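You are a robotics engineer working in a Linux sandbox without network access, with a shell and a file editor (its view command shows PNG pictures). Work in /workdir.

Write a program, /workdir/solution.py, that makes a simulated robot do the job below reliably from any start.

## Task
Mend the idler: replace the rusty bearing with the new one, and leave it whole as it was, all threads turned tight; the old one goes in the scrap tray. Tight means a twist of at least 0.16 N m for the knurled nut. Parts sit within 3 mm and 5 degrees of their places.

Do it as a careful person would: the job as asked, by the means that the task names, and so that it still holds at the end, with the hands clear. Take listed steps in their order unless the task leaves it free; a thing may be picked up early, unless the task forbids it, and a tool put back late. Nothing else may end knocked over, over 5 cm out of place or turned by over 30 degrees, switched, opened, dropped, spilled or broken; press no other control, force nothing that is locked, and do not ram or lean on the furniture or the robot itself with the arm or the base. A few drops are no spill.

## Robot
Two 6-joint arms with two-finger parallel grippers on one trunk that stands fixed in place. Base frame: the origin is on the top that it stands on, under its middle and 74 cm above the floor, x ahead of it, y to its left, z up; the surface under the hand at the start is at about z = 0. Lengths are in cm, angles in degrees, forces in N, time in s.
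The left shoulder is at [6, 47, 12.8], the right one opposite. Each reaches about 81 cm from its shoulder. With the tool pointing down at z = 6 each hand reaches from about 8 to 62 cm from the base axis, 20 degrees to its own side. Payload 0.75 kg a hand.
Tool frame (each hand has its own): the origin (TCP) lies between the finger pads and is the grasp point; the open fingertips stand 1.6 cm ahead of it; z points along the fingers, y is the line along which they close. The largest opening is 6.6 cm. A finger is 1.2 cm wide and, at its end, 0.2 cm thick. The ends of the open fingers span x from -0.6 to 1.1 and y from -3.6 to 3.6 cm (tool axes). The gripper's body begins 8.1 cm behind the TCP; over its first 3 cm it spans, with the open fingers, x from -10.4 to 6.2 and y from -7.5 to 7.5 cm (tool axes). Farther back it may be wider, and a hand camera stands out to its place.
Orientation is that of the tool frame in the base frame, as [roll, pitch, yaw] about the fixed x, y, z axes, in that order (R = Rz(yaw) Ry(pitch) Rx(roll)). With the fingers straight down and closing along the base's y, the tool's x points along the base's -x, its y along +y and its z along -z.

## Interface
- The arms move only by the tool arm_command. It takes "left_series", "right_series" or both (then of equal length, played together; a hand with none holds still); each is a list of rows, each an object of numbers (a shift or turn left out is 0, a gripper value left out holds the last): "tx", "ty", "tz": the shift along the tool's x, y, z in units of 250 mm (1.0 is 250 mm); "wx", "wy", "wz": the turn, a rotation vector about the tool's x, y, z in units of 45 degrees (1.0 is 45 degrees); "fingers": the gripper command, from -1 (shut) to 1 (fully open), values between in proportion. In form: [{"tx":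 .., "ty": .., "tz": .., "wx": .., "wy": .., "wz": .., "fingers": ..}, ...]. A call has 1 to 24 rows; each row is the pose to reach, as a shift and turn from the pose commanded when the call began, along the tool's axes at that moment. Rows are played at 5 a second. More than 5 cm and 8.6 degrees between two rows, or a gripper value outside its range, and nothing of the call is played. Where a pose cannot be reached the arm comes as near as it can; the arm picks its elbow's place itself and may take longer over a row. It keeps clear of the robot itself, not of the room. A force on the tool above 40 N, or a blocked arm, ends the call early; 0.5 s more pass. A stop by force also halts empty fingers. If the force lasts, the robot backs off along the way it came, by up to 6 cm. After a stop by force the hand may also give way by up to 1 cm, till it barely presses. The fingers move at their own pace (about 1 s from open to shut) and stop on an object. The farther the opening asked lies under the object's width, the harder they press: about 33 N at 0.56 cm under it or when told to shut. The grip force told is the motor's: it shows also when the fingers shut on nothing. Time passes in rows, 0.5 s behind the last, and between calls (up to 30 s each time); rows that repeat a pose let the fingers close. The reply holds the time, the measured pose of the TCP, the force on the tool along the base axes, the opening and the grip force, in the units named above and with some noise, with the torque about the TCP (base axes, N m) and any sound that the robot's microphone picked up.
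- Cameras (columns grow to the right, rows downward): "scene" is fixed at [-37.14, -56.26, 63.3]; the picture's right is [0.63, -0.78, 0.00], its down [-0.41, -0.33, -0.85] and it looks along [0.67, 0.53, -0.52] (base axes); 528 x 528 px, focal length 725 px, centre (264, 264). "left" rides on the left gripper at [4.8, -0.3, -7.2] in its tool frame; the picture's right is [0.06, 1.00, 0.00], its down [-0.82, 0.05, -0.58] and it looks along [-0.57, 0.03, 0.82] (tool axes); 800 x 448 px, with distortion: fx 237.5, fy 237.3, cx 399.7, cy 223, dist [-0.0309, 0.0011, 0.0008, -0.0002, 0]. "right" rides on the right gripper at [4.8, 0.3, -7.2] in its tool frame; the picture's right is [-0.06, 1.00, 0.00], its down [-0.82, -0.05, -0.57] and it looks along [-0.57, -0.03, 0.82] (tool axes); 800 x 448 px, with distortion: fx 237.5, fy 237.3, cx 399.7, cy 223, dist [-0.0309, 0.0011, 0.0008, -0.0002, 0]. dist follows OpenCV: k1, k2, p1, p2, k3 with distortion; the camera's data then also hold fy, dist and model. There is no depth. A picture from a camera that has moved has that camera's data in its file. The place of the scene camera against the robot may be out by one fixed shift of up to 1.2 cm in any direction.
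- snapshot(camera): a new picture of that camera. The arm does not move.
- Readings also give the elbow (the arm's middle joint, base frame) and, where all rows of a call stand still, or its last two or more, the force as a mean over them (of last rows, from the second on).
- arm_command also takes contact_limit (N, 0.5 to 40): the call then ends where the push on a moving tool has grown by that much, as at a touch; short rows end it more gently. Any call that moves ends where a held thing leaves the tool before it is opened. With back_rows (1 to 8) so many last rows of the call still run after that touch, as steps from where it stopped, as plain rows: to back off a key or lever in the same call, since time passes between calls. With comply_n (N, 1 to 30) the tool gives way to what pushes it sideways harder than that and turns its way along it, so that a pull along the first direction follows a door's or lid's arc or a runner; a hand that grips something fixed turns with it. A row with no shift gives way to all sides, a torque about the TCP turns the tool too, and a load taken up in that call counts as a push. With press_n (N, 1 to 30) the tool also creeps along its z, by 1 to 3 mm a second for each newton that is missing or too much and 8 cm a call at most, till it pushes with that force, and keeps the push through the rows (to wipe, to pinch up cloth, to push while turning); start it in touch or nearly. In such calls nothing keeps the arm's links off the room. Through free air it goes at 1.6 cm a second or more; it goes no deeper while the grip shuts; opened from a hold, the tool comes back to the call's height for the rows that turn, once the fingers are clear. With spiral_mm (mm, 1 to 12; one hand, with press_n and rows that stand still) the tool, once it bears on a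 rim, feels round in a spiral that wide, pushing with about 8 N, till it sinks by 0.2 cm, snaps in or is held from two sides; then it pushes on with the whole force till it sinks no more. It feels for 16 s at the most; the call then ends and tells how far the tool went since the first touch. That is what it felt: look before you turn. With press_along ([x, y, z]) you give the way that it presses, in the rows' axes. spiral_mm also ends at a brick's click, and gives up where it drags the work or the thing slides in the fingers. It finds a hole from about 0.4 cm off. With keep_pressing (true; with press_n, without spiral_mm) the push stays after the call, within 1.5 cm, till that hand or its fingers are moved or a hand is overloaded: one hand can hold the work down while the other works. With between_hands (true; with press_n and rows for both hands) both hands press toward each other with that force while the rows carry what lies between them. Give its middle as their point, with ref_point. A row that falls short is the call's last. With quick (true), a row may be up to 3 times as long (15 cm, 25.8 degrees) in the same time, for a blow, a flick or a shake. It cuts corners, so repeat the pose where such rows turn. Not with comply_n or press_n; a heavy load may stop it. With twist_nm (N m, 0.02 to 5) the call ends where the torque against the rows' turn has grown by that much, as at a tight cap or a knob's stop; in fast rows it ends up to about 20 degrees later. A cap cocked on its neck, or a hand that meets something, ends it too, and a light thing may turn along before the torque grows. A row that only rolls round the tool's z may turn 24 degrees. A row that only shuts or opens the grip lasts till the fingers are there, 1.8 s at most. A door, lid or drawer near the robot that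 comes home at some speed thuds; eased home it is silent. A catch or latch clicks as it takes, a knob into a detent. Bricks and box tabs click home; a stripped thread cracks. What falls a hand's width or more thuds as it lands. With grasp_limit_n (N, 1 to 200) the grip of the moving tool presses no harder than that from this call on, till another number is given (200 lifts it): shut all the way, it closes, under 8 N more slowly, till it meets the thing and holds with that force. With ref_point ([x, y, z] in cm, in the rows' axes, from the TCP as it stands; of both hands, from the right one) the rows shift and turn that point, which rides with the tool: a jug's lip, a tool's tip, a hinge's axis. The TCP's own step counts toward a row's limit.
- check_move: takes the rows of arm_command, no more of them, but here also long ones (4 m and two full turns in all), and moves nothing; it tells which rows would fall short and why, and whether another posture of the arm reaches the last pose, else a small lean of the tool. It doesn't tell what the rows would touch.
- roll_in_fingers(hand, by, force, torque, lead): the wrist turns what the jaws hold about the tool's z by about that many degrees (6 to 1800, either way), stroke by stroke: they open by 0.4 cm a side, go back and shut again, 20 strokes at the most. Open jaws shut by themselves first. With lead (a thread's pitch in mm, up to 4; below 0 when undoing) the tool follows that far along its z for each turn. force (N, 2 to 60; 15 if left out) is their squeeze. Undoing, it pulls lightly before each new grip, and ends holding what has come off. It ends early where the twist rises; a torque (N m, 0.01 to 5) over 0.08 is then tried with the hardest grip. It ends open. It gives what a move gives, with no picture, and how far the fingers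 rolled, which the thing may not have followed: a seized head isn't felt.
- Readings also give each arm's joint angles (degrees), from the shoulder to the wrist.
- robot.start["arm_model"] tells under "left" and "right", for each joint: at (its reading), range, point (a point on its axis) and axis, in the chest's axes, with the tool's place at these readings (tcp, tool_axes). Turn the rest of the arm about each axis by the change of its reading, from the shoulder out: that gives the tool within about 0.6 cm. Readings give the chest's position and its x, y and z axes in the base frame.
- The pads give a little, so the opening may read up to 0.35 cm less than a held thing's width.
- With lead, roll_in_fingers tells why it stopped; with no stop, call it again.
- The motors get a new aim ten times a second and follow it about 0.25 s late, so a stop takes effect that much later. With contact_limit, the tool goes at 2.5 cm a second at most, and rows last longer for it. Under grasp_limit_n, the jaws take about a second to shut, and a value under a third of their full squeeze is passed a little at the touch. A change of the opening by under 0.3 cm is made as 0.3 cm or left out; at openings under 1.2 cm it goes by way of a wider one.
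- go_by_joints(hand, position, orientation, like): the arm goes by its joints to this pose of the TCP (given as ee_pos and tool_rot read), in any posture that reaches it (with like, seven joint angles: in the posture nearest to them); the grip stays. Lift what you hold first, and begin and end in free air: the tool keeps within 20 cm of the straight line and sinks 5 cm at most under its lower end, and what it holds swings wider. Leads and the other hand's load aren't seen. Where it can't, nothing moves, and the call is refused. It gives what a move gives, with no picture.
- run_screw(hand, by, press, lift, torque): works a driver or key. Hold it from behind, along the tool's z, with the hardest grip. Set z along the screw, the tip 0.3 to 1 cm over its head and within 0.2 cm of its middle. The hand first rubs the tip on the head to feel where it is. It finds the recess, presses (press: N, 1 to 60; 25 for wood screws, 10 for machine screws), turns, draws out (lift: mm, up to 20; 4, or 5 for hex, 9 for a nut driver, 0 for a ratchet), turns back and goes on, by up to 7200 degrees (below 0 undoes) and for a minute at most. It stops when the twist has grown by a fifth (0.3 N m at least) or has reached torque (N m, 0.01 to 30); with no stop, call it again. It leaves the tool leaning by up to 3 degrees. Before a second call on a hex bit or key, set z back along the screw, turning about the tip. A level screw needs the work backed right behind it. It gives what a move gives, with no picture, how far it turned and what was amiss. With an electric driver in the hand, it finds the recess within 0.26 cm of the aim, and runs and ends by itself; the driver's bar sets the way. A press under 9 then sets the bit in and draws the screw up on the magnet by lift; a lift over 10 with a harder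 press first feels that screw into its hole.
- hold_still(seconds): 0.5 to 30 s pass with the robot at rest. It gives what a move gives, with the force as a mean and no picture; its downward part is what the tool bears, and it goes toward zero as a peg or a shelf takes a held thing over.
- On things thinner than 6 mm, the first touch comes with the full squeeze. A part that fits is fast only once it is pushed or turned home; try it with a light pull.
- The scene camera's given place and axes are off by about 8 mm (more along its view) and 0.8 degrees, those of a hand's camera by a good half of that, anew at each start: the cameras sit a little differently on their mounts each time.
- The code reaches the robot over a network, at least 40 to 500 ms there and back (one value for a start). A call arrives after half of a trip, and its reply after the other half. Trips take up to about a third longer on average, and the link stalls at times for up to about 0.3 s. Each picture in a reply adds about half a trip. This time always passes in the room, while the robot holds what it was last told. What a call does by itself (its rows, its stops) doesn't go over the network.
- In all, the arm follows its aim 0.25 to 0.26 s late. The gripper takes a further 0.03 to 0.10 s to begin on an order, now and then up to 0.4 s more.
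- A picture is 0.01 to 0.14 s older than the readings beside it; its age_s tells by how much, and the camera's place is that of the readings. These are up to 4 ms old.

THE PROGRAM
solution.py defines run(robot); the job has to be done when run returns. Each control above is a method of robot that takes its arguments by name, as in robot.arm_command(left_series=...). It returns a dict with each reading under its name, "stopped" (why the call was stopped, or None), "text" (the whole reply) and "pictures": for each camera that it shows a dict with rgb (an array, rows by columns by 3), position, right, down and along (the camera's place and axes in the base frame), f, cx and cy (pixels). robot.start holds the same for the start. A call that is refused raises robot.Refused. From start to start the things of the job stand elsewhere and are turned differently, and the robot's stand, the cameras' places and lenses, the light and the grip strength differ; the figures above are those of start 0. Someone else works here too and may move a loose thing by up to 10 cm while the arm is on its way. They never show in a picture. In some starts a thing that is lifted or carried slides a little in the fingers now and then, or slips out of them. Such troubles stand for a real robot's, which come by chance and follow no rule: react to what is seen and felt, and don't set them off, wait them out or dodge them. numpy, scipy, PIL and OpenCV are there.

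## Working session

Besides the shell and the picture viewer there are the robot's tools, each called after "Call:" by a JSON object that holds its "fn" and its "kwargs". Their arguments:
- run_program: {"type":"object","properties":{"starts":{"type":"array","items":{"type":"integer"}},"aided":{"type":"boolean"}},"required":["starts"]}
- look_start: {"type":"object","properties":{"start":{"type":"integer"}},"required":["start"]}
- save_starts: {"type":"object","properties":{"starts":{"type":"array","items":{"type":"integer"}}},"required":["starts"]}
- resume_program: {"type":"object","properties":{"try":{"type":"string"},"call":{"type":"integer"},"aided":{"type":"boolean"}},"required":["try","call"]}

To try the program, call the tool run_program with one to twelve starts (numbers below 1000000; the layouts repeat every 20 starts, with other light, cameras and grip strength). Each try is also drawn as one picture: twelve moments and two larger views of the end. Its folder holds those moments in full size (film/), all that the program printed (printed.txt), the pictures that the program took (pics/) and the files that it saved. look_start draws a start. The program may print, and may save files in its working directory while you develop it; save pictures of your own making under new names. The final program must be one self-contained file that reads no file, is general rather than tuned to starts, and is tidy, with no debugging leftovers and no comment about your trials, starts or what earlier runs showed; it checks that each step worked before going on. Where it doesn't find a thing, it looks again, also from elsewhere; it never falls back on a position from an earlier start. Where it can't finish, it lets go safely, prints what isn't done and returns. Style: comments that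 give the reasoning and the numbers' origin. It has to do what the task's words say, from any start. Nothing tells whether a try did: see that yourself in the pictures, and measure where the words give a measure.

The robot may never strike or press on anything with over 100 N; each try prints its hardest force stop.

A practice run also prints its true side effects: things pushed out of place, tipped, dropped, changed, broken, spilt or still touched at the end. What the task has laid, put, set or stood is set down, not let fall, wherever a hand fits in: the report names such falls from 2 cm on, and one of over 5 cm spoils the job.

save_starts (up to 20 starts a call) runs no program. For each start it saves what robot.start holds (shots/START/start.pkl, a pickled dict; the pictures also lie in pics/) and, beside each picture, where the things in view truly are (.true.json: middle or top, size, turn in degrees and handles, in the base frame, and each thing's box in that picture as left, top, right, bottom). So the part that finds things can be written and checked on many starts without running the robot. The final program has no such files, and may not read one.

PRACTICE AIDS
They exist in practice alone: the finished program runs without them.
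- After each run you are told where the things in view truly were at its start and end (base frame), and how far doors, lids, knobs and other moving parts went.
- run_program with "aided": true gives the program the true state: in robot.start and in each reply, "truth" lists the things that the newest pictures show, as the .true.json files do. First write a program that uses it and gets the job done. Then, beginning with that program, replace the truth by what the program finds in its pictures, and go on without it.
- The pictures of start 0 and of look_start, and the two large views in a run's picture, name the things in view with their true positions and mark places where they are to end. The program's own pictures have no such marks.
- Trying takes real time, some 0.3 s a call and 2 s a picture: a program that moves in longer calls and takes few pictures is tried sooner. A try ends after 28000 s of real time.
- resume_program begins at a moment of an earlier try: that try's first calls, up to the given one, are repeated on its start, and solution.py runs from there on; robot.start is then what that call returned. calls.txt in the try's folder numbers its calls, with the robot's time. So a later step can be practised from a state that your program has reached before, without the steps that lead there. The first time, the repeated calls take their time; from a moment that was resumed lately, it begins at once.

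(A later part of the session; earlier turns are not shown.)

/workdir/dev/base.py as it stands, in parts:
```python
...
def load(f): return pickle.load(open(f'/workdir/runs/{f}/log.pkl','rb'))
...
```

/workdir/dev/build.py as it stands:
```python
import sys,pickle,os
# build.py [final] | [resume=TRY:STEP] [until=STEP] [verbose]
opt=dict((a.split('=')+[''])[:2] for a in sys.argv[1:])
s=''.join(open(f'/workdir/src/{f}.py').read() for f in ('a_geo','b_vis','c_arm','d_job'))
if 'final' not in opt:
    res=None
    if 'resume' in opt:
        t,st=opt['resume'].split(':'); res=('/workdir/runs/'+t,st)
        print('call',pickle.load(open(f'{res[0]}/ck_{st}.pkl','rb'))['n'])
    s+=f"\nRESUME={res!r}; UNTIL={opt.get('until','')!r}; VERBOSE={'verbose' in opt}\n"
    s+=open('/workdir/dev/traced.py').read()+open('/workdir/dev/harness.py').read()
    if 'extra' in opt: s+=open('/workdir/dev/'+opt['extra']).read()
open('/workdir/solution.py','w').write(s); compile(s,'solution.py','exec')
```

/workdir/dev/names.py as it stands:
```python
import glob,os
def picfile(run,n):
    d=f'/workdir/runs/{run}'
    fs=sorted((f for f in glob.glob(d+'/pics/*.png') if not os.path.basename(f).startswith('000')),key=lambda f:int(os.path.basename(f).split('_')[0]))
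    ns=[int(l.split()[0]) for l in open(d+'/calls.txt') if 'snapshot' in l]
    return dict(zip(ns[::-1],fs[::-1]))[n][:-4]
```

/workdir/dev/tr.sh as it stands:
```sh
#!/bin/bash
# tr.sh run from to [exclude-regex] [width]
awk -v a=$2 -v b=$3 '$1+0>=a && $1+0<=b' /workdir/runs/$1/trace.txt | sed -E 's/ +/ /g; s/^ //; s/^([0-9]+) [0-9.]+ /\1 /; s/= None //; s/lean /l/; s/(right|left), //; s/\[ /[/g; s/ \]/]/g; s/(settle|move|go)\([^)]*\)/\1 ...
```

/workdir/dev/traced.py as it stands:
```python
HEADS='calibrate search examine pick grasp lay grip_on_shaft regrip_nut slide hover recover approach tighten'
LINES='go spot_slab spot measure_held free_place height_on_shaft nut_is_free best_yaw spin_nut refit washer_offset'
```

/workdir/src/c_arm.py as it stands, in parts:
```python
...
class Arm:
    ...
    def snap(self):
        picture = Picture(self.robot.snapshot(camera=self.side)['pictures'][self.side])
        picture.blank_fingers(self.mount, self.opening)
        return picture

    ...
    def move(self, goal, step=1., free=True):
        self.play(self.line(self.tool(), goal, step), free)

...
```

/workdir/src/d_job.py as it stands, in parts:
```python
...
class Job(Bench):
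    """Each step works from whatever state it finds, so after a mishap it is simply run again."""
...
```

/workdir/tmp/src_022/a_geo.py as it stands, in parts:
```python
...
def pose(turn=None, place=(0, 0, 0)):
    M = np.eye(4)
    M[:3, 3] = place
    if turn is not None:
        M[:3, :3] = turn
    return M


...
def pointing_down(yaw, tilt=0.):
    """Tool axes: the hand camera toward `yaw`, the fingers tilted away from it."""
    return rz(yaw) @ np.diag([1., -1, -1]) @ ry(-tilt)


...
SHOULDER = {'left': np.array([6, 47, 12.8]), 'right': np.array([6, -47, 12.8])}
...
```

Call:
{"fn": "run_program", "kwargs": {"starts": [12,13,14,15,16,17,18,19], "aided": true}}

```text
start 12: the program ran to its end; ended at 217 s after 109 calls; force stops 0; side effects: none; picture: runs/025_start12/film.png
truly, at the start (base frame, cm): idler bracket middle [26.5, 7.8, 5.5], turned -112.0 degrees; new bearing middle [27.2, 28.1, 1.5], turned -140.0 degrees; step pulley middle [26.5, 7.8, 6.4], turned -112.0 degrees; flanged bush middle [26.5, 7.8, 8.4], turned -112.0 degrees; end washer middle [26.5, 7.8, 9.9], turned -112.0 degrees; knurled nut middle [26.5, 7.8, 10.9], turned -112.0 degrees; scrap top [33.7, -26.7, 0.4], turned -75.0 degrees; pulley leaflet middle [50.0, 8.9, 13.3], turned -83.0 degrees; scrap tray middle [33.7, -26.7, 1.3], turned -75.0 degrees; spares board middle [26.8, 31.6, 0.8], turned -95.0 degrees
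truly, at the end (base frame, cm): idler bracket middle [26.5, 7.8, 5.5], turned -112.0 degrees; new bearing middle [27.2, 28.1, 1.5], turned -140.0 degrees; step pulley middle [26.5, 7.8, 6.4], turned -112.0 degrees; flanged bush middle [26.5, 7.8, 8.4], turned -112.0 degrees; end washer middle [26.5, 7.8, 9.9], turned -112.0 degrees; knurled nut middle [26.5, 7.8, 10.9], turned -112.0 degrees; scrap top [33.7, -26.7, 0.4], turned -75.0 degrees; spares board middle [26.8, 31.6, 0.8], turned -95.0 degrees; scrap tray middle [33.7, -26.7, 1.3], turned -75.0 degrees; pulley leaflet middle [50.0, 8.9, 13.3], turned -83.0 degrees
survey@0 [17: the left arm did not get to [20. 25. 21.]] [38: the left arm did not get to [20. 25. 21.]] [59: the left arm did not get to [20. 25. 21.]] [80: the left arm did not get to [20. 25. 21.]] [109: the left arm did not get to [22. 36. 24.]] FAILED 109 Trouble('the left arm did not get to [22. 36. 24.]')

start 13: the program ran to its end; ended at 1089 s after 514 calls; force stops 0; side effects: none; picture: runs/025_start13/film.png
truly, at the start (base frame, cm): idler bracket middle [14.5, 0.5, 5.5], turned -76.0 degrees; new bearing middle [36.7, 40.4, 1.5], turned 136.0 degrees; step pulley middle [14.5, 0.5, 6.4], turned -76.0 degrees; end washer middle [14.5, 0.5, 9.9], turned -76.0 degrees; knurled nut middle [14.5, 0.5, 10.9], turned -76.0 degrees; scrap top [39.0, -12.8, 0.4], turned -101.0 degrees; scrap tray middle [39.0, -12.8, 1.3], turned -101.0 degrees; pulley leaflet middle [55.2, 22.5, 13.3], turned -88.0 degrees; spares board middle [33.2, 39.0, 0.8], turned -57.0 degrees
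truly, at the end (base frame, cm): idler bracket middle [14.5, 0.5, 5.5], turned -76.0 degrees; step pulley middle [14.5, 0.6, 6.4], turned -76.0 degrees; end washer middle [14.5, 0.5, 9.9], turned -76.0 degrees; knurled nut middle [14.5, 0.5, 10.9], turned 13.0 degrees; rusty bearing middle [39.3, -12.6, 1.0], turned -83.0 degrees; scrap top [39.0, -12.8, 0.4], turned -101.0 degrees; spares board middle [33.2, 39.0, 0.8], turned -57.0 degrees; pulley leaflet middle [55.2, 22.5, 13.3], turned -88.0 degrees; scrap tray middle [39.0, -12.8, 1.3], turned -101.0 degrees
survey@0 nutoff@31 stackoff@139 scrap@193 newon@292 stackon@346 nuton@409 rest@511 DONE 514 1089.2 left wall 2596 cpu 10

start 14: the program ran to its end; ended at 830 s after 501 calls; force stops 0; side effects: none; picture: runs/025_start14/film.png
truly, at the start (base frame, cm): idler bracket middle [12.7, 17.8, 5.5], turned -93.0 degrees; new bearing middle [26.8, 27.8, 1.5], turned 9.0 degrees; step pulley middle [12.7, 17.8, 6.4], turned -93.0 degrees; flanged bush middle [12.7, 17.8, 8.4], turned -93.0 degrees; end washer middle [12.7, 17.8, 9.9], turned -93.0 degrees; knurled nut middle [12.7, 17.8, 10.9], turned -93.0 degrees; scrap top [16.7, -29.8, 0.4], turned -92.0 degrees; spares board middle [26.6, 35.3, 0.8], turned -117.0 degrees; scrap tray middle [16.7, -29.8, 1.3], turned -92.0 degrees
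truly, at the end (base frame, cm): idler bracket middle [12.7, 17.8, 5.5], turned -93.0 degrees; step pulley middle [12.7, 17.8, 6.4], turned -93.0 degrees; flanged bush middle [12.7, 17.8, 8.4], turned -93.0 degrees; end washer middle [12.7, 17.8, 9.9], turned -94.0 degrees; knurled nut middle [12.7, 17.8, 10.9], turned 5.0 degrees; rusty bearing middle [16.6, -29.8, 1.0], turned -42.0 degrees; scrap top [16.7, -29.8, 0.4], turned -92.0 degrees; spares board middle [26.6, 35.3, 0.8], turned -117.0 degrees; scrap tray middle [16.7, -29.8, 1.3], turned -92.0 degrees; pulley leaflet middle [38.1, -6.3, 13.3], turned -95.0 degrees
survey@0 nutoff@31 stackoff@106 scrap@147 newon@234 [288: the new bearing is not down on its seat] [307: the new bearing is not down on its seat] [328: the new bearing is not down on its seat] stackon@347 nuton@401 rest@499 DONE 501 829.9 left wall 1919 cpu 10

start 15: the program ran to its end; ended at 893 s after 511 calls; force stops 0; side effects: none; picture: runs/025_start15/film.png
truly, at the start (base frame, cm): idler bracket middle [14.6, 2.6, 5.5], turned -87.0 degrees; new bearing middle [21.3, 28.9, 1.5], turned -85.0 degrees; step pulley middle [14.6, 2.6, 6.4], turned -87.0 degrees; flanged bush middle [14.6, 2.6, 8.4], turned -87.0 degrees; end washer middle [14.6, 2.6, 9.9], turned -87.0 degrees; knurled nut middle [14.6, 2.6, 10.9], turned -87.0 degrees; scrap top [22.7, -19.7, 0.4], turned -85.0 degrees; pulley leaflet middle [39.7, 12.6, 13.3], turned -94.0 degrees; scrap tray middle [22.7, -19.7, 1.3], turned -85.0 degrees; spares board middle [21.5, 35.7, 0.8], turned -128.0 degrees
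truly, at the end (base frame, cm): idler bracket middle [14.6, 2.7, 5.5], turned -88.0 degrees; step pulley middle [14.6, 2.7, 6.4], turned -88.0 degrees; flanged bush middle [14.6, 2.7, 8.4], turned -88.0 degrees; end washer middle [14.6, 2.7, 9.9], turned -88.0 degrees; knurled nut middle [14.6, 2.7, 10.9], turned 79.0 degrees; rusty bearing middle [22.9, -19.8, 1.0], turned 150.0 degrees; scrap top [22.7, -19.7, 0.4], turned -85.0 degrees; spares board middle [21.5, 35.7, 0.8], turned -128.0 degrees; scrap tray middle [22.7, -19.7, 1.3], turned -85.0 degrees; pulley leaflet middle [39.7, 12.6, 13.3], turned -94.0 degrees
survey@0 nutoff@33 stackoff@122 scrap@172 newon@264 stackon@351 nuton@407 rest@508 DONE 511 893.3 left wall 2076 cpu 10

start 16: the program ran to its end; ended at 875 s after 531 calls; force stops 0; side effects: none; picture: runs/025_start16/film.png
truly, at the start (base frame, cm): idler bracket middle [15.0, -5.7, 5.5], turned -137.0 degrees; new bearing middle [25.0, 35.5, 1.0], turned -164.0 degrees; step pulley middle [15.0, -5.7, 6.4], turned -137.0 degrees; flanged bush middle [15.0, -5.7, 8.4], turned -137.0 degrees; end washer middle [15.0, -5.7, 9.9], turned -137.0 degrees; knurled nut middle [15.0, -5.7, 10.9], turned -137.0 degrees; scrap top [25.7, -26.3, 0.4], turned -91.0 degrees; spares board middle [33.4, 32.3, 0.8], turned -66.0 degrees; scrap tray middle [25.7, -26.3, 1.3], turned -91.0 degrees; pulley leaflet middle [48.4, -12.4, 13.3], turned -92.0 degrees
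truly, at the end (base frame, cm): idler bracket middle [15.1, -5.9, 5.5], turned -137.0 degrees; new bearing middle [15.0, -5.9, 3.4], turned 132.0 degrees; step pulley middle [15.0, -5.9, 6.4], turned -138.0 degrees; flanged bush middle [15.0, -5.9, 8.4], turned -138.0 degrees; end washer middle [15.1, -5.9, 9.9], turned -138.0 degrees; knurled nut middle [15.1, -5.9, 10.9], turned 56.0 degrees; rusty bearing middle [26.0, -26.3, 1.0], turned -170.0 degrees; scrap top [25.7, -26.3, 0.4], turned -91.0 degrees; spares board middle [33.4, 32.3, 0.8], turned -66.0 degrees; scrap tray middle [25.7, -26.3, 1.3], turned -91.0 degrees; pulley leaflet middle [48.4, -12.4, 13.3], turned -92.0 degrees
survey@0 nutoff@31 stackoff@114 scrap@165 newon@216 stackon@321 [342: the pulley has shifted in the jaws] nuton@413 rest@529 DONE 531 874.8 right wall 2187 cpu 10

start 17: the program ran to its end; ended at 969 s after 529 calls; force stops 0; side effects: none; picture: runs/025_start17/film.png
truly, at the start (base frame, cm): idler bracket middle [16.6, 8.7, 5.5], turned -113.0 degrees; new bearing middle [29.5, 28.7, 1.1], turned 31.0 degrees; step pulley middle [16.6, 8.7, 6.4], turned -113.0 degrees; flanged bush middle [16.6, 8.7, 8.4], turned -113.0 degrees; end washer middle [16.6, 8.7, 9.9], turned -113.0 degrees; knurled nut middle [16.6, 8.7, 10.9], turned -113.0 degrees; scrap top [38.2, -28.5, 0.4], turned -85.0 degrees; spares board middle [35.2, 31.1, 0.8], turned -86.0 degrees; pulley leaflet middle [52.5, 10.6, 13.3], turned -91.0 degrees; scrap tray middle [38.2, -28.5, 1.3], turned -85.0 degrees
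truly, at the end (base frame, cm): idler bracket middle [16.6, 8.7, 5.5], turned -113.0 degrees; step pulley middle [16.6, 8.7, 6.4], turned -113.0 degrees; end washer middle [16.6, 8.7, 9.9], turned -113.0 degrees; knurled nut middle [16.6, 8.7, 10.9], turned 52.0 degrees; rusty bearing middle [38.4, -28.4, 1.0], turned -150.0 degrees; scrap top [38.2, -28.5, 0.4], turned -85.0 degrees; spares board middle [35.2, 31.1, 0.8], turned -86.0 degrees; scrap tray middle [38.2, -28.5, 1.3], turned -85.0 degrees
survey@0 nutoff@31 stackoff@106 scrap@153 newon@239 stackon@348 nuton@423 rest@527 DONE 529 969.2 left wall 2405 cpu 11

start 18: the program ran to its end; ended at 895 s after 546 calls; force stops 0; side effects: none; picture: runs/025_start18/film.png
truly, at the start (base frame, cm): idler bracket middle [24.7, -1.2, 5.5], turned -115.0 degrees; new bearing middle [25.1, 44.0, 1.3], turned 8.0 degrees; step pulley middle [24.7, -1.2, 6.4], turned -115.0 degrees; flanged bush middle [24.7, -1.2, 8.4], turned -115.0 degrees; end washer middle [24.7, -1.2, 9.9], turned -115.0 degrees; knurled nut middle [24.7, -1.2, 10.9], turned -115.0 degrees; scrap top [31.1, -24.5, 0.4], turned -75.0 degrees; scrap tray middle [31.1, -24.5, 1.3], turned -75.0 degrees; pulley leaflet middle [49.3, 0.0, 13.3], turned -86.0 degrees; spares board middle [28.6, 37.5, 0.8], turned -69.0 degrees
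truly, at the end (base frame, cm): idler bracket middle [24.7, -1.2, 5.5], turned -116.0 degrees; new bearing middle [24.7, -1.2, 3.4], turned -3.0 degrees; step pulley middle [24.7, -1.3, 6.4], turned -116.0 degrees; flanged bush middle [24.7, -1.3, 8.4], turned -116.0 degrees; end washer middle [24.7, -1.2, 9.9], turned -115.0 degrees; knurled nut middle [24.7, -1.2, 10.9], turned 110.0 degrees; rusty bearing middle [31.0, -24.4, 1.0], turned -137.0 degrees; scrap top [31.1, -24.5, 0.4], turned -75.0 degrees; spares board middle [28.6, 37.5, 0.8], turned -69.0 degrees; scrap tray middle [31.1, -24.5, 1.3], turned -75.0 degrees
survey@0 nutoff@31 [95: the nut slipped out of the right hand] stackoff@136 scrap@197 newon@256 stackon@360 nuton@426 rest@543 DONE 546 894.6 right wall 2272 cpu 10

start 19: the program ran to its end; ended at 630 s after 360 calls; force stops 0; side effects: none; picture: runs/025_start19/film.png
truly, at the start (base frame, cm): idler bracket middle [32.6, 11.2, 5.5], turned -132.0 degrees; new bearing middle [33.8, 39.5, 1.5], turned -139.0 degrees; step pulley middle [32.6, 11.2, 6.4], turned -132.0 degrees; flanged bush middle [32.6, 11.2, 8.4], turned -132.0 degrees; end washer middle [32.6, 11.2, 9.9], turned -132.0 degrees; knurled nut middle [32.6, 11.2, 10.9], turned -132.0 degrees; scrap top [34.6, -28.9, 0.4], turned -61.0 degrees; spares board middle [31.9, 36.9, 0.8], turned -104.0 degrees; pulley leaflet middle [54.4, 9.7, 13.3], turned -90.0 degrees; scrap tray middle [34.6, -28.9, 1.3], turned -61.0 degrees
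truly, at the end (base frame, cm): idler bracket middle [32.6, 11.2, 5.5], turned -132.0 degrees; new bearing middle [33.8, 39.5, 1.5], turned -139.0 degrees; step pulley middle [32.7, 11.2, 6.4], turned -133.0 degrees; flanged bush middle [32.7, 11.2, 8.4], turned -132.0 degrees; end washer middle [37.8, 9.4, 1.8], turned 34.0 degrees; knurled nut middle [18.6, 20.5, 0.8], turned -133.0 degrees; scrap top [34.6, -28.9, 0.4], turned -61.0 degrees; pulley leaflet middle [54.4, 9.7, 13.3], turned -90.0 degrees; scrap tray middle [34.6, -28.9, 1.3], turned -61.0 degrees; spares board middle [31.9, 36.9, 0.8], turned -104.0 degrees
survey@0 nutoff@38 stackoff@121 [149: the pulley slipped out of the left hand] [240: the pulley was not found] [292: the washer was not found] [326: the pulley was not found] [360: the pulley was not found] FAILED 360 Trouble('the pulley was not found')
```

```bash
cd /workdir; dev/tr.sh 025_start12 0 22 "sighted|TRUE" 190; python3 - <<'E'
exec(open('/workdir/dev/base.py').read())
for c in load('025_start12')['calls']:
    if c['side']=='left' and c['n']<62: print(c['n'],c['q'],c['qc']-c['q'],c['F'])
E
```

```text
0 spot_slab() = ([24.76 10.08 0.]/0.0,0.64) 
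0 spot_slab() = ([32.5 -24. 0.]/0.0,0.82) 
0 spot_slab() = ([25.28 33.27 0.]/0.0,0.68) 
0 ===== survey
1 go tip [5.21 36.96 24.22] l1.1 q5 1 open 6.60 Mz 0.07 
3 go tip [19.29 -25.01 21.51] l1.1 q5 -0 open 6.60 Mz 0.01 
5 go tip [21.53 -0.72 24.69] l10.4 q5 -0 open 6.60 Mz 0.00 
6 spot_slab() = ([26.26 7.08 0.]/0.0,0.53) 
7 go tip [3.33 -8.45 18.64] l12.0 q5 -49 open 6.60 Mz 0.03 
9 go tip [-6.97 -4.25 18.61] l10.4 q5 50 open 6.60 Mz 0.06 
10 < calibrate tip [-6.87 -4.23 18.62] l10.2 q5 50 open 6.60 Mz 0.06 
11 go tip [2.56 -34.71 23.54] l0.2 q5 2 open 6.60 Mz -0.06 
12 spot_slab() = ([33.7 -27. 0.]/0.0,0.95) 
13 go tip [-11.03 -24.97 25.73] l0.3 q5 2 open 6.60 Mz -0.05 
15 go tip [3.15 -54.5 24.03] l0.2 q5 3 open 6.60 Mz -0.01 
17 STOPPED stopped in row 8 (left hand): the arm was blocked (upper arm on something outside); the commanded pose is now the measured one F [1.9, 4.8, -5.2]
17 TROUBLE the left arm did not get to [20. 25. 21.]
21 < recover tip [-2.15 28.28 24.35] l1.3 q5 -1 open 4.69 Mz 0.01 
22 go tip [2.99 39.08 24.21] l1.7 q5 1 open 4.69 Mz 0.02 
File "solution.py", line 1687, in run
job.persist(step, (Trouble, robot.Refused))
~~~~~~~~~~~^^^^^^^^^^^^^^^^^^^^^^^^^^^^^^^^
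File "solution.py", line 1549, in persist
return step()
File "solution.py", line 969, in survey
picture, self.board = self.seek_slab(arm, self.board, BOARD, 'brown', 'spares board')
~~~~~~~~~~~~~~^^^^^^^^^^^^^^^^^^^^^^^^^^^^^^^^^^^^^^^^^^^^^^^^^
File "solution.py", line 920, in seek_slab
picture = self.view(arm, place, 9, 32)
File "solution.py", line 886, in view
self.go
~~~~~~~^^^^^^^^^^^
File "solution.py", line 1626, in g
try: r = f(*a, **k)
~^^^^^^^^^
File "solution.py", line 851, in go
raise Trouble(f'the {arm.side} arm did not get to {np.round(goal[:3, 3])}')
<run_path>.Trouble: the left arm did not get to [22. 36. 24.]

1 [  0.81 -22.08 106.33  -0.82  95.07   0.94] [-0.65 -0.61  0.09  0.66 -0.07 -0.72] [8.1, -2.4, 6.3]
16 [  0.86 -22.09 106.33  -0.82  94.97   0.99] [-0.05 -0.75  0.08  0.67 -0.03 -0.02] [7.18, -1.17, 4.94]
17 [-30.26 -26.5  110.18   0.68  94.45  -2.3 ] [-0.16 -0.98  0.08  0.17 -0.25  0.22] [1.9, 4.8, -5.2]
18 [-30.32 -26.51 109.46  -0.49  95.84  -0.57] [-0.1  -0.54  0.33  1.34 -1.65 -1.52] [-4.7, 3.5, -6.7]
19 [-30.31 -26.5  109.45  -0.59  95.84  -0.57] [-0.11 -0.55  0.34  1.44 -1.64 -1.52] [-3.64, 1.58, -4.05]
22 [ -0.15 -20.84 105.36  -0.88  96.9    0.94] [ 0.31 -0.85  0.12  1.05 -1.9  -1.16] [-7.3, -1.5, -6.4]
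37 [ -0.13 -20.69 105.26  -0.88  96.85   0.96] [ 0.24 -0.41 -0.55  0.35 -0.54 -0.43] [-7.55, -1.31, -5.93]
38 [-41.33 -23.46 107.53  -0.61  96.42  -0.3 ] [-0.16 -1.06  0.08  0.17 -0.25  0.22] [2.9, -4.7, 1.5]
39 [-41.27 -23.48 107.53  -0.61  96.55  -0.24] [-0.22 -0.57 -0.38  0.17 -0.37  0.16] [-2.8, 1.4, -6.9]
40 [-41.27 -23.48 107.53  -0.61  96.55  -0.24] [-0.22 -0.57 -0.38  0.17 -0.37  0.16] [-2.3, 2.07, -5.15]
43 [  0.33 -21.36 105.71   0.    95.55  -0.27] [-0.17 -0.34 -0.23  0.17 -0.55  0.05] [-2.1, -1.8, 0.4]
58 [  0.47 -21.36 105.71   0.    95.55  -0.33] [-0.21 -0.27 -0.73  0.17 -0.46  0.03] [-2.18, -1.06, -0.87]
59 [-33.35 -25.2  109.18  -0.31  96.72  -0.99] [-0.16 -1.01  0.08  0.17 -0.25  0.22] [1.9, -3.0, -1.1]
60 [-33.13 -25.22 109.19  -0.41  96.82  -0.78] [-0.39 -0.54 -0.4   0.27 -0.35  0.01] [-5.0, 0.8, -7.3]
61 [-33.14 -25.24 109.21  -0.41  96.83  -0.79] [-0.37 -0.53 -0.42  0.27 -0.36  0.02] [-2.65, 1.05, -5.49]
```

```bash
cd /workdir && dev/tr.sh 025_start19 142 292 "sighted|settle|move|TRUE [nrikf]|free_pl|go tip|refit|< (pick|grasp|hover|appr)|spot\(\) *$" 135 | sed -E 's/ q5.*Mz [-0-9.]+//' | head -60
```

```text
142 TRUE end washer [32.8, 11.1, 15.9] 1 0
143 . tip [0.12 -0.15 15.97] l0.3 part [0.04 -0.23 11.68]/0.2 F [1.4 -1. -7.2]
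144 TRUE end washer [32.7, 11.0, 16.0] 1 0
145 . tip [0.13 -0.2 16.21] l0.3 part [0.06 -0.28 11.92]/0.2 F [0.3 -2.8 -7.3]
146 TRUE end washer [32.7, 11.0, 16.3] 1 0
147 . tip [0.09 -0.2 16.56] l0.4 part [0.03 -0.31 12.27]/0.4 F [3.1 -3.8 -4.4]
148 TRUE end washer [32.7, 10.9, 16.7] 1 0
148 < slide = 12.27 tip [0.13 -0.21 16.56] l0.5 part [0.08 -0.31 12.27]/0.4 
149 TROUBLE the pulley slipped out of the left hand
149 STOPPED stopped in row 24 (left hand): the held thing left the tool; the commanded pose is now the measured one F [1.3, -2.1, 0.6]
149 SOUND heard: thud
154 < recover tip [-23.34 1.51 14.77] l0.7 
157 TRUE end washer [9.6, 13.5, 0.2] 180 0
163 spot() = [33.93 11.16 0.79]/0.9 
163 < search = [33.93 11.16 0.79]/0.9 tip [-11.17 3.13 15.25] l0.4 
165 washer_offset(pic, [30.2 12.59 19.78]/35.3, [33.93 11.16 0.79]/0.9) tip [1.45 0. 10.96] l0.1 
181 spot() = [9.97 13.73 -0.26]/40.2 
181 < search = [9.97 13.73 -0.26]/40.2 tip [-11.26 1.26 15.38] l0.4 
184 spot() = [10.17 13.82 0.02]/2.7 
184 < search = [10.17 13.82 0.02]/2.7 tip [-22.86 3.68 15.02] l0.1 
189 < examine = [10.13 13.84 -0.13]/0.1 tip [-23.31 3.46 4.99] l10.4 
197 grip(washer, 200) = True tip [-22.93 2.28 -0.08] l0.2 part [-22.91 2.14 -4.37]/0.3 
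198 . tip [-22.95 2.2 1.86] l0.2 part [-22.95 2.17 1.8]/0.2 F [0.2 -0.3 -9.5]
199 TRUE end washer [9.6, 13.4, 2.1] 180 0
199 measure_held(left) = True tip [-22.95 2.2 1.86] l0.2 part [-22.9 2.06 1.59]/3.3 held [-0.14 0.03 0.26]/3.1
200 . tip [-3.69 0.18 12.27] l2.7 part [-3.6 0.09 12.]/0.5 F [-7. 12.1 -3.8]
201 . tip [0.87 -0.58 9.94] l1.6 part [0.98 -0.67 9.67]/1.6 F [5.4 -8.2 11.5]
202 TRUE step pulley [32.6, 11.3, 6.4] 0 0
202 TRUE end washer [33.5, 10.5, 10.1] 130 0
202 measure_held(left) = False tip [0.87 -0.58 9.94] l1.6 part [0.98 -0.67 9.67]/1.6 held [-0.14 0.03 0.26]/3.1
203 . tip [0.86 -0.91 8.83] l1.2 part [0.97 -0.99 8.56]/1.9 F [3.8 -7.5 18.1]
204 . tip [0.85 -0.89 8.84] l1.9 part [0.96 -0.97 8.57]/1.1 F [0.1 -5. 9.7]
205 . tip [0.74 -0.78 8.9] l2.0 part [0.85 -0.86 8.63]/1.2 F [18.5 -26.2 9.7]
205 lower([33.83 11.23 5.33]/3.1) = True tip [0.74 -0.78 8.9] l2.0 part [0.85 -0.86 8.63]/1.2 
206 . tip [0.74 -0.78 8.9] l2.0 part [0.85 -0.86 8.63]/1.2 F [7. -10.9 5.9]
209 TRUE step pulley [32.7, 11.2, 6.4] 0 0
209 TRUE end washer [37.8, 9.4, 1.8] 180 0
209 < lay tip [0.16 0.14 10.54] l6.2 
240 TROUBLE the pulley was not found
245 < recover tip [6.65 -11.28 20.19] l20.7 
262 spot() = [33.55 11.47 1.55]/1.3 
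262 < search = [33.55 11.47 1.55]/1.3 tip [-11.16 1.13 15.58] l0.4 
264 washer_offset(pic, [29.66 10.97 20.]/35.6, [33.55 11.47 1.55]/1.3) tip [0.9 0.65 11.2] l0.3 
292 TROUBLE the washer was not found
```

```bash
cd /workdir && awk '$1>=148 && $1<=156' runs/025_start19/trace.txt | sed -E 's/ +/ /g' | cut -c1-170; sed -n 147,154p runs/025_start19/calls.txt; python3 - <<'E'
import cv2,glob,numpy as np
fs=sorted(glob.glob('/workdir/runs/025_start12/film/*'))
print([f.split('/')[-1] for f in fs])
a=cv2.imread('/workdir/runs/025_start12/pics/000_scene.png'); b=cv2.imread('/workdir/runs/025_start12/pics/000_left.png')
b=cv2.resize(b,None,fx=528/448,fy=528/448)
cv2.imwrite('/workdir/tmp/a.png',np.hstack([a,b[:528]]))
E
```

```text
 148 267.8 TRUE end washer [32.7, 10.9, 16.7] 1 0
 148 267.8 sighted True shift [ 0.03 -0.04 -0. ]
 148 267.8 < slide = 12.27 tip [ 0.13 -0.21 16.56] lean 0.5 q5 80 open 2.95 Mz -0.01 part [ 0.08 -0.31 12.27]/0.4 
 148 267.8 free_place(5, [2]) = [19. 2. 0.]/0.0 
 148 267.8 free_place(7.41, [1], [19. 2. 0.]/0.0) = [10. 13. 0.]/0.0 
 148 267.8 > lay(left, [10. 13. 0.]/0.0)
 148 267.8 best_yaw(left, pulley, [-53.29 -38.29 -23.29 -8.29 6.71 21.71 36.71 51.71 66.71 81.71 96.71 111.71 126.71 141.71 156.71 171.71 186.71 201.71 216.71 231.71 246.
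 149 274.0 TROUBLE the pulley slipped out of the left hand
 149 274.0 STOPPED stopped in row 24 (left hand): the held thing left the tool; the commanded pose is now the measured one F [1.3, -2.1, 0.6]
 149 274.0 SOUND heard: thud
 149 274.0 > recover()
 151 277.7 release(4.70) = None tip [-23.32 1.55 11.31] lean 0.4 q5 0 open 4.69 Mz 0.02 
 152 279.7 move([ 9.82 13.1 14.31]/0.4, 1.00) = None tip [-23.34 1.51 14.77] lean 0.7 q5 0 open 4.69 Mz 0.01 
 154 282.2 release(4.70) = None tip [ -1.37 -58.88 24.05] lean 0.5 q5 0 open 4.70 Mz 0.01 
 154 282.2 < recover = None tip [-23.34 1.51 14.77] lean 0.7 q5 0 open 4.69 Mz 0.01 
 154 282.2 > pick(left, pulley, 0.00, 0.00)
 155 283.8 release(5) = None tip [-23.32 1.57 14.78] lean 0.5 q5 0 open 4.98 Mz -0.03 
 155 283.8 > search(left, pulley, [ 9.85 13.04 0. ])
 156 284.8 go(left, [10.32 14.63 15.18]/0.0) = None tip [-22.73 3.16 15.25] lean 0.3 q5 2 open 4.98 Mz 0.00 
147 267.8 s arm_command
148 267.9 s snapshot
149 274.0 s arm_command
150 275.0 s arm_command
151 277.7 s arm_command
152 279.7 s arm_command
153 280.8 s arm_command
154 282.2 s arm_command
['00_0s.png', '01_13s.png', '02_36s.png', '03_47s.png', '04_71s.png', '05_82s.png', '06_104s.png', '07_120s.png', '08_145s.png', '09_162s.png', '10_197s.png', '11_217s.png']
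```

View /workdir/tmp/a.png

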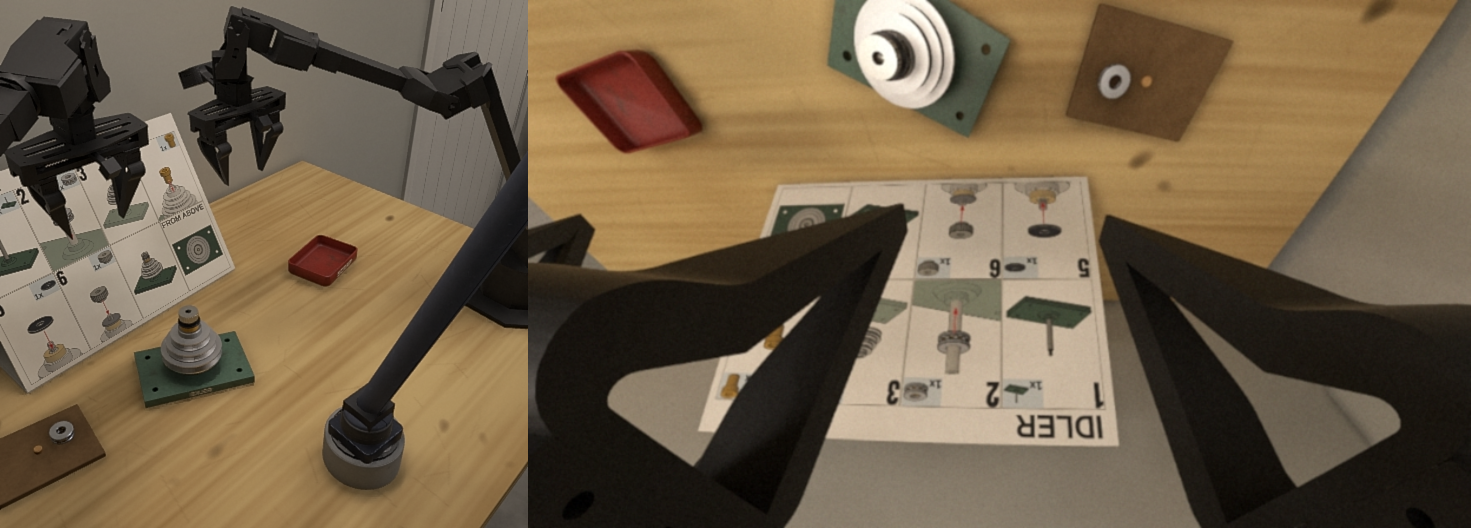

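```bash
cd /workdir && awk '$1>=126 && $1<=146' runs/025_start19/trace.txt | grep -E "grip\(| \. tip|TRUE (step|end|fl)|STOP|SOUND" | sed -E 's/ +/ /g; s/lean.*open/open/' | cut -c1-150; python3 - <<'E'
import cv2
a=cv2.imread('/workdir/runs/025_start12/film.png'); print(a.shape)
cv2.imwrite('/workdir/tmp/a.png',cv2.resize(a,None,fx=1500/a.shape[1],fy=1500/a.shape[1],interpolation=cv2.INTER_AREA))
E
```

```text
 130 249.8 grip(pulley, 200) = True tip [0.06 0.11 8.19] open 3.21 Mz 0.01 part [-0.22 -0.24 7.63]/0.3 
 131 251.6 . tip [0.08 0.07 8.62] open 3.21 Mz 0.00 part [-0.01 -0.01 4.33]/0.3 F [ -1. 1. -12.]
 132 251.6 TRUE step pulley [32.6, 11.2, 6.8] 0 0
 132 251.6 TRUE flanged bush [32.7, 11.2, 8.8] 0 0
 132 251.6 TRUE end washer [32.6, 11.2, 10.3] 0 0
 133 253.6 . tip [0.03 0. 9.93] open 2.98 Mz 0.01 part [-0.07 -0.09 5.64]/0.2 F [ 1.8 -2.3 0. ]
 134 253.6 TRUE step pulley [32.6, 11.2, 6.4] 0 0
 134 253.6 TRUE flanged bush [32.6, 11.2, 8.4] 0 0
 134 253.6 TRUE end washer [32.7, 11.2, 10.0] 1 0
 135 255.6 . tip [ 0.1 -0.06 11.64] open 2.95 Mz 0.01 part [ 0.02 -0.18 7.35]/0.5 F [ 1.8 -0.3 -7.8]
 136 255.6 TRUE end washer [32.7, 11.1, 11.6] 0 0
 137 257.7 . tip [ 0.13 -0.02 13.17] open 2.95 Mz 0.03 part [ 0.05 -0.1 8.88]/0.2 F [ 0.7 -2. -7.2]
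 138 257.7 TRUE end washer [32.8, 11.2, 13.2] 1 0
 139 259.7 . tip [ 0.16 -0.09 14.53] open 2.95 Mz 0.04 part [ 0.08 -0.16 10.24]/0.2 F [ 0.9 -0.7 -7.8]
 140 259.7 TRUE end washer [32.8, 11.1, 14.6] 1 0
 141 261.7 . tip [ 0.19 -0.07 15.83] open 2.95 Mz 0.03 part [ 0.11 -0.15 11.53]/0.1 F [ 1.1 -1. -7. ]
 142 261.7 TRUE end washer [32.8, 11.1, 15.9] 1 0
 143 263.7 . tip [ 0.12 -0.15 15.97] open 2.95 Mz -0.03 part [ 0.04 -0.23 11.68]/0.2 F [ 1.4 -1. -7.2]
 144 263.7 TRUE end washer [32.7, 11.0, 16.0] 1 0
 145 265.7 . tip [ 0.13 -0.2 16.21] open 2.95 Mz 0.00 part [ 0.06 -0.28 11.92]/0.2 F [ 0.3 -2.8 -7.3]
 146 265.7 TRUE end washer [32.7, 11.0, 16.3] 1 0
(1000, 1280, 3)
```

View /workdir/tmp/a.png

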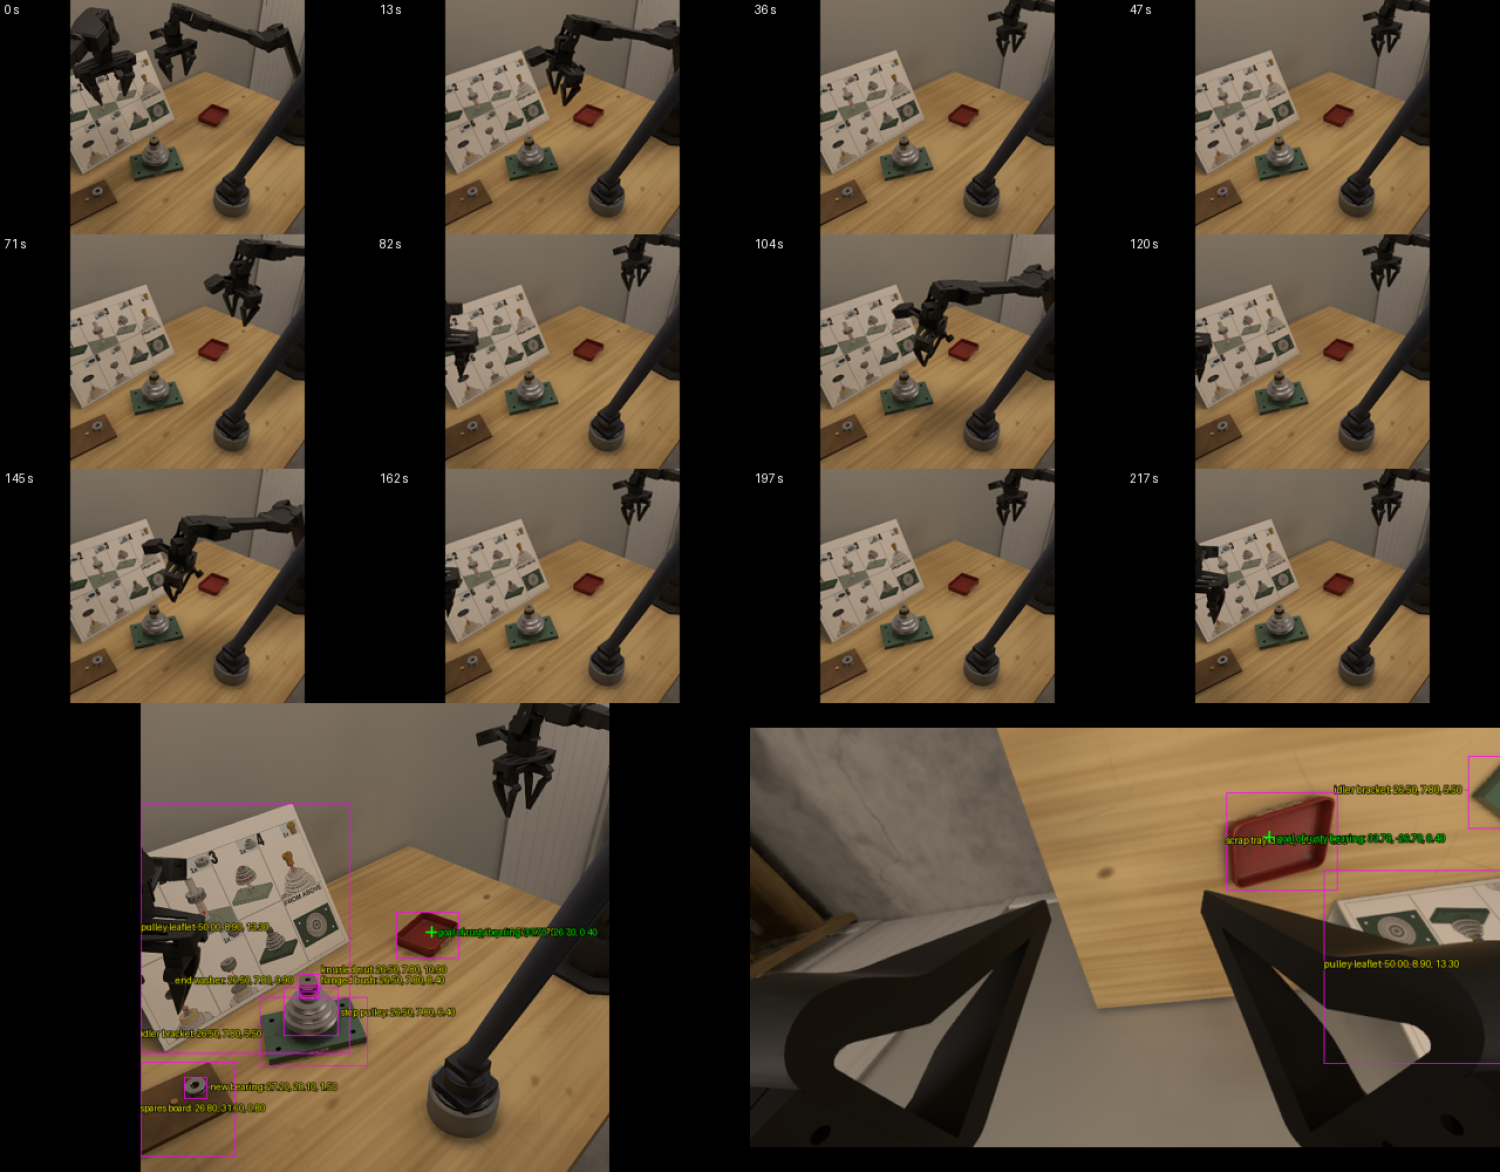

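```bash
cd /workdir && cat > dev/exp12.py <<'E'

def _look(self):
    for arm in self.arms:
        s = np.sign(SHOULDER[arm.side][1])
        for yaw, tilt in (s * 55, 45), (-s * 20, 35):
            arm.move(pose(pointing_down(yaw, tilt), [34, s * 36 if tilt == 45 else s * 47, 36 if tilt == 45 else 24]), 3)
            arm.snap()
        arm.move(pose(pointing_down(180), [40, s * 47, 26]), 3)
Job.survey = _look
E
python3 dev/build.py until=survey extra=exp12.py; python3 - <<'E'
import pickle,numpy as np
for s in range(20):
    S=pickle.load(open(f'/workdir/shots/{s}/start.pkl','rb'))
    print(s,np.round(S['left_joint angles'])[[0,1]],np.round(S['right_joint angles'])[[0,1]],np.round(S['pictures']['scene']['position']),end=' | ' if s%2==0 else '\n')
E
```

```text
0 [ 0. -4.] [ 22. -13.] [-37. -56.  63.] | 1 [52. 22.] [51. 13.] [-16.  49.  78.]
2 [ 0. -4.] [31. -9.] [-44. -61. 106.] | 3 [50.  8.] [54. 30.] [-58. -87. 126.]
4 [52. 17.] [53. 26.] [ -39. -109.  117.] | 5 [60. 17.] [51. 16.] [-48. -99. 113.]
6 [51. 15.] [50.  8.] [-19. -43.  78.] | 7 [ 36. -10.] [ -0. -19.] [-33.  53.  68.]
8 [ 36. -10.] [  0. -19.] [ -9. -53.  90.] | 9 [37. -5.] [  0. -19.] [-23.  52.  71.]
10 [51. 16.] [52. 16.] [ 12. -79.  38.] | 11 [51. 11.] [51. 14.] [-18.  28. 133.]
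12 [50.  4.] [54. 29.] [-30.  42.  65.] | 13 [52. 21.] [51. 12.] [-1. 57. 90.]
14 [ 24. -11.] [  0. -19.] [-26.  54.  80.] | 15 [53. 27.] [51. 14.] [-28. -42.  73.]
16 [  0. -20.] [ 1. -9.] [-38. -52.  80.] | 17 [49.  1.] [54. 33.] [-19.  45.  84.]
18 [61. 27.] [49.  2.] [-22. -42.  80.] | 19 [39.  2.] [55. 39.] [-54. -89.  40.]
```

Call:
{"fn": "run_program", "kwargs": {"starts": [12], "aided": true}}

```text
start 12: the program ran to its end; ended at 41 s after 16 calls; force stops 0; side effects: none; picture: runs/026_start12/film.png
truly, at the start (base frame, cm): idler bracket middle [26.5, 7.8, 5.5], turned -112.0 degrees; new bearing middle [27.2, 28.1, 1.5], turned -140.0 degrees; step pulley middle [26.5, 7.8, 6.4], turned -112.0 degrees; flanged bush middle [26.5, 7.8, 8.4], turned -112.0 degrees; end washer middle [26.5, 7.8, 9.9], turned -112.0 degrees; knurled nut middle [26.5, 7.8, 10.9], turned -112.0 degrees; scrap top [33.7, -26.7, 0.4], turned -75.0 degrees; pulley leaflet middle [50.0, 8.9, 13.3], turned -83.0 degrees; scrap tray middle [33.7, -26.7, 1.3], turned -75.0 degrees; spares board middle [26.8, 31.6, 0.8], turned -95.0 degrees
truly, at the end (base frame, cm): idler bracket middle [26.5, 7.8, 5.5], turned -112.0 degrees; new bearing middle [27.2, 28.1, 1.5], turned -140.0 degrees; step pulley middle [26.5, 7.8, 6.4], turned -112.0 degrees; flanged bush middle [26.5, 7.8, 8.4], turned -112.0 degrees; end washer middle [26.5, 7.8, 9.9], turned -112.0 degrees; knurled nut middle [26.5, 7.8, 10.9], turned -112.0 degrees; scrap top [33.7, -26.7, 0.4], turned -75.0 degrees; spares board middle [26.8, 31.6, 0.8], turned -95.0 degrees; scrap tray middle [33.7, -26.7, 1.3], turned -75.0 degrees; pulley leaflet middle [50.0, 8.9, 13.3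], turned -83.0 degrees
survey@0 DONE 16 40.6 left wall 56 cpu 1
```

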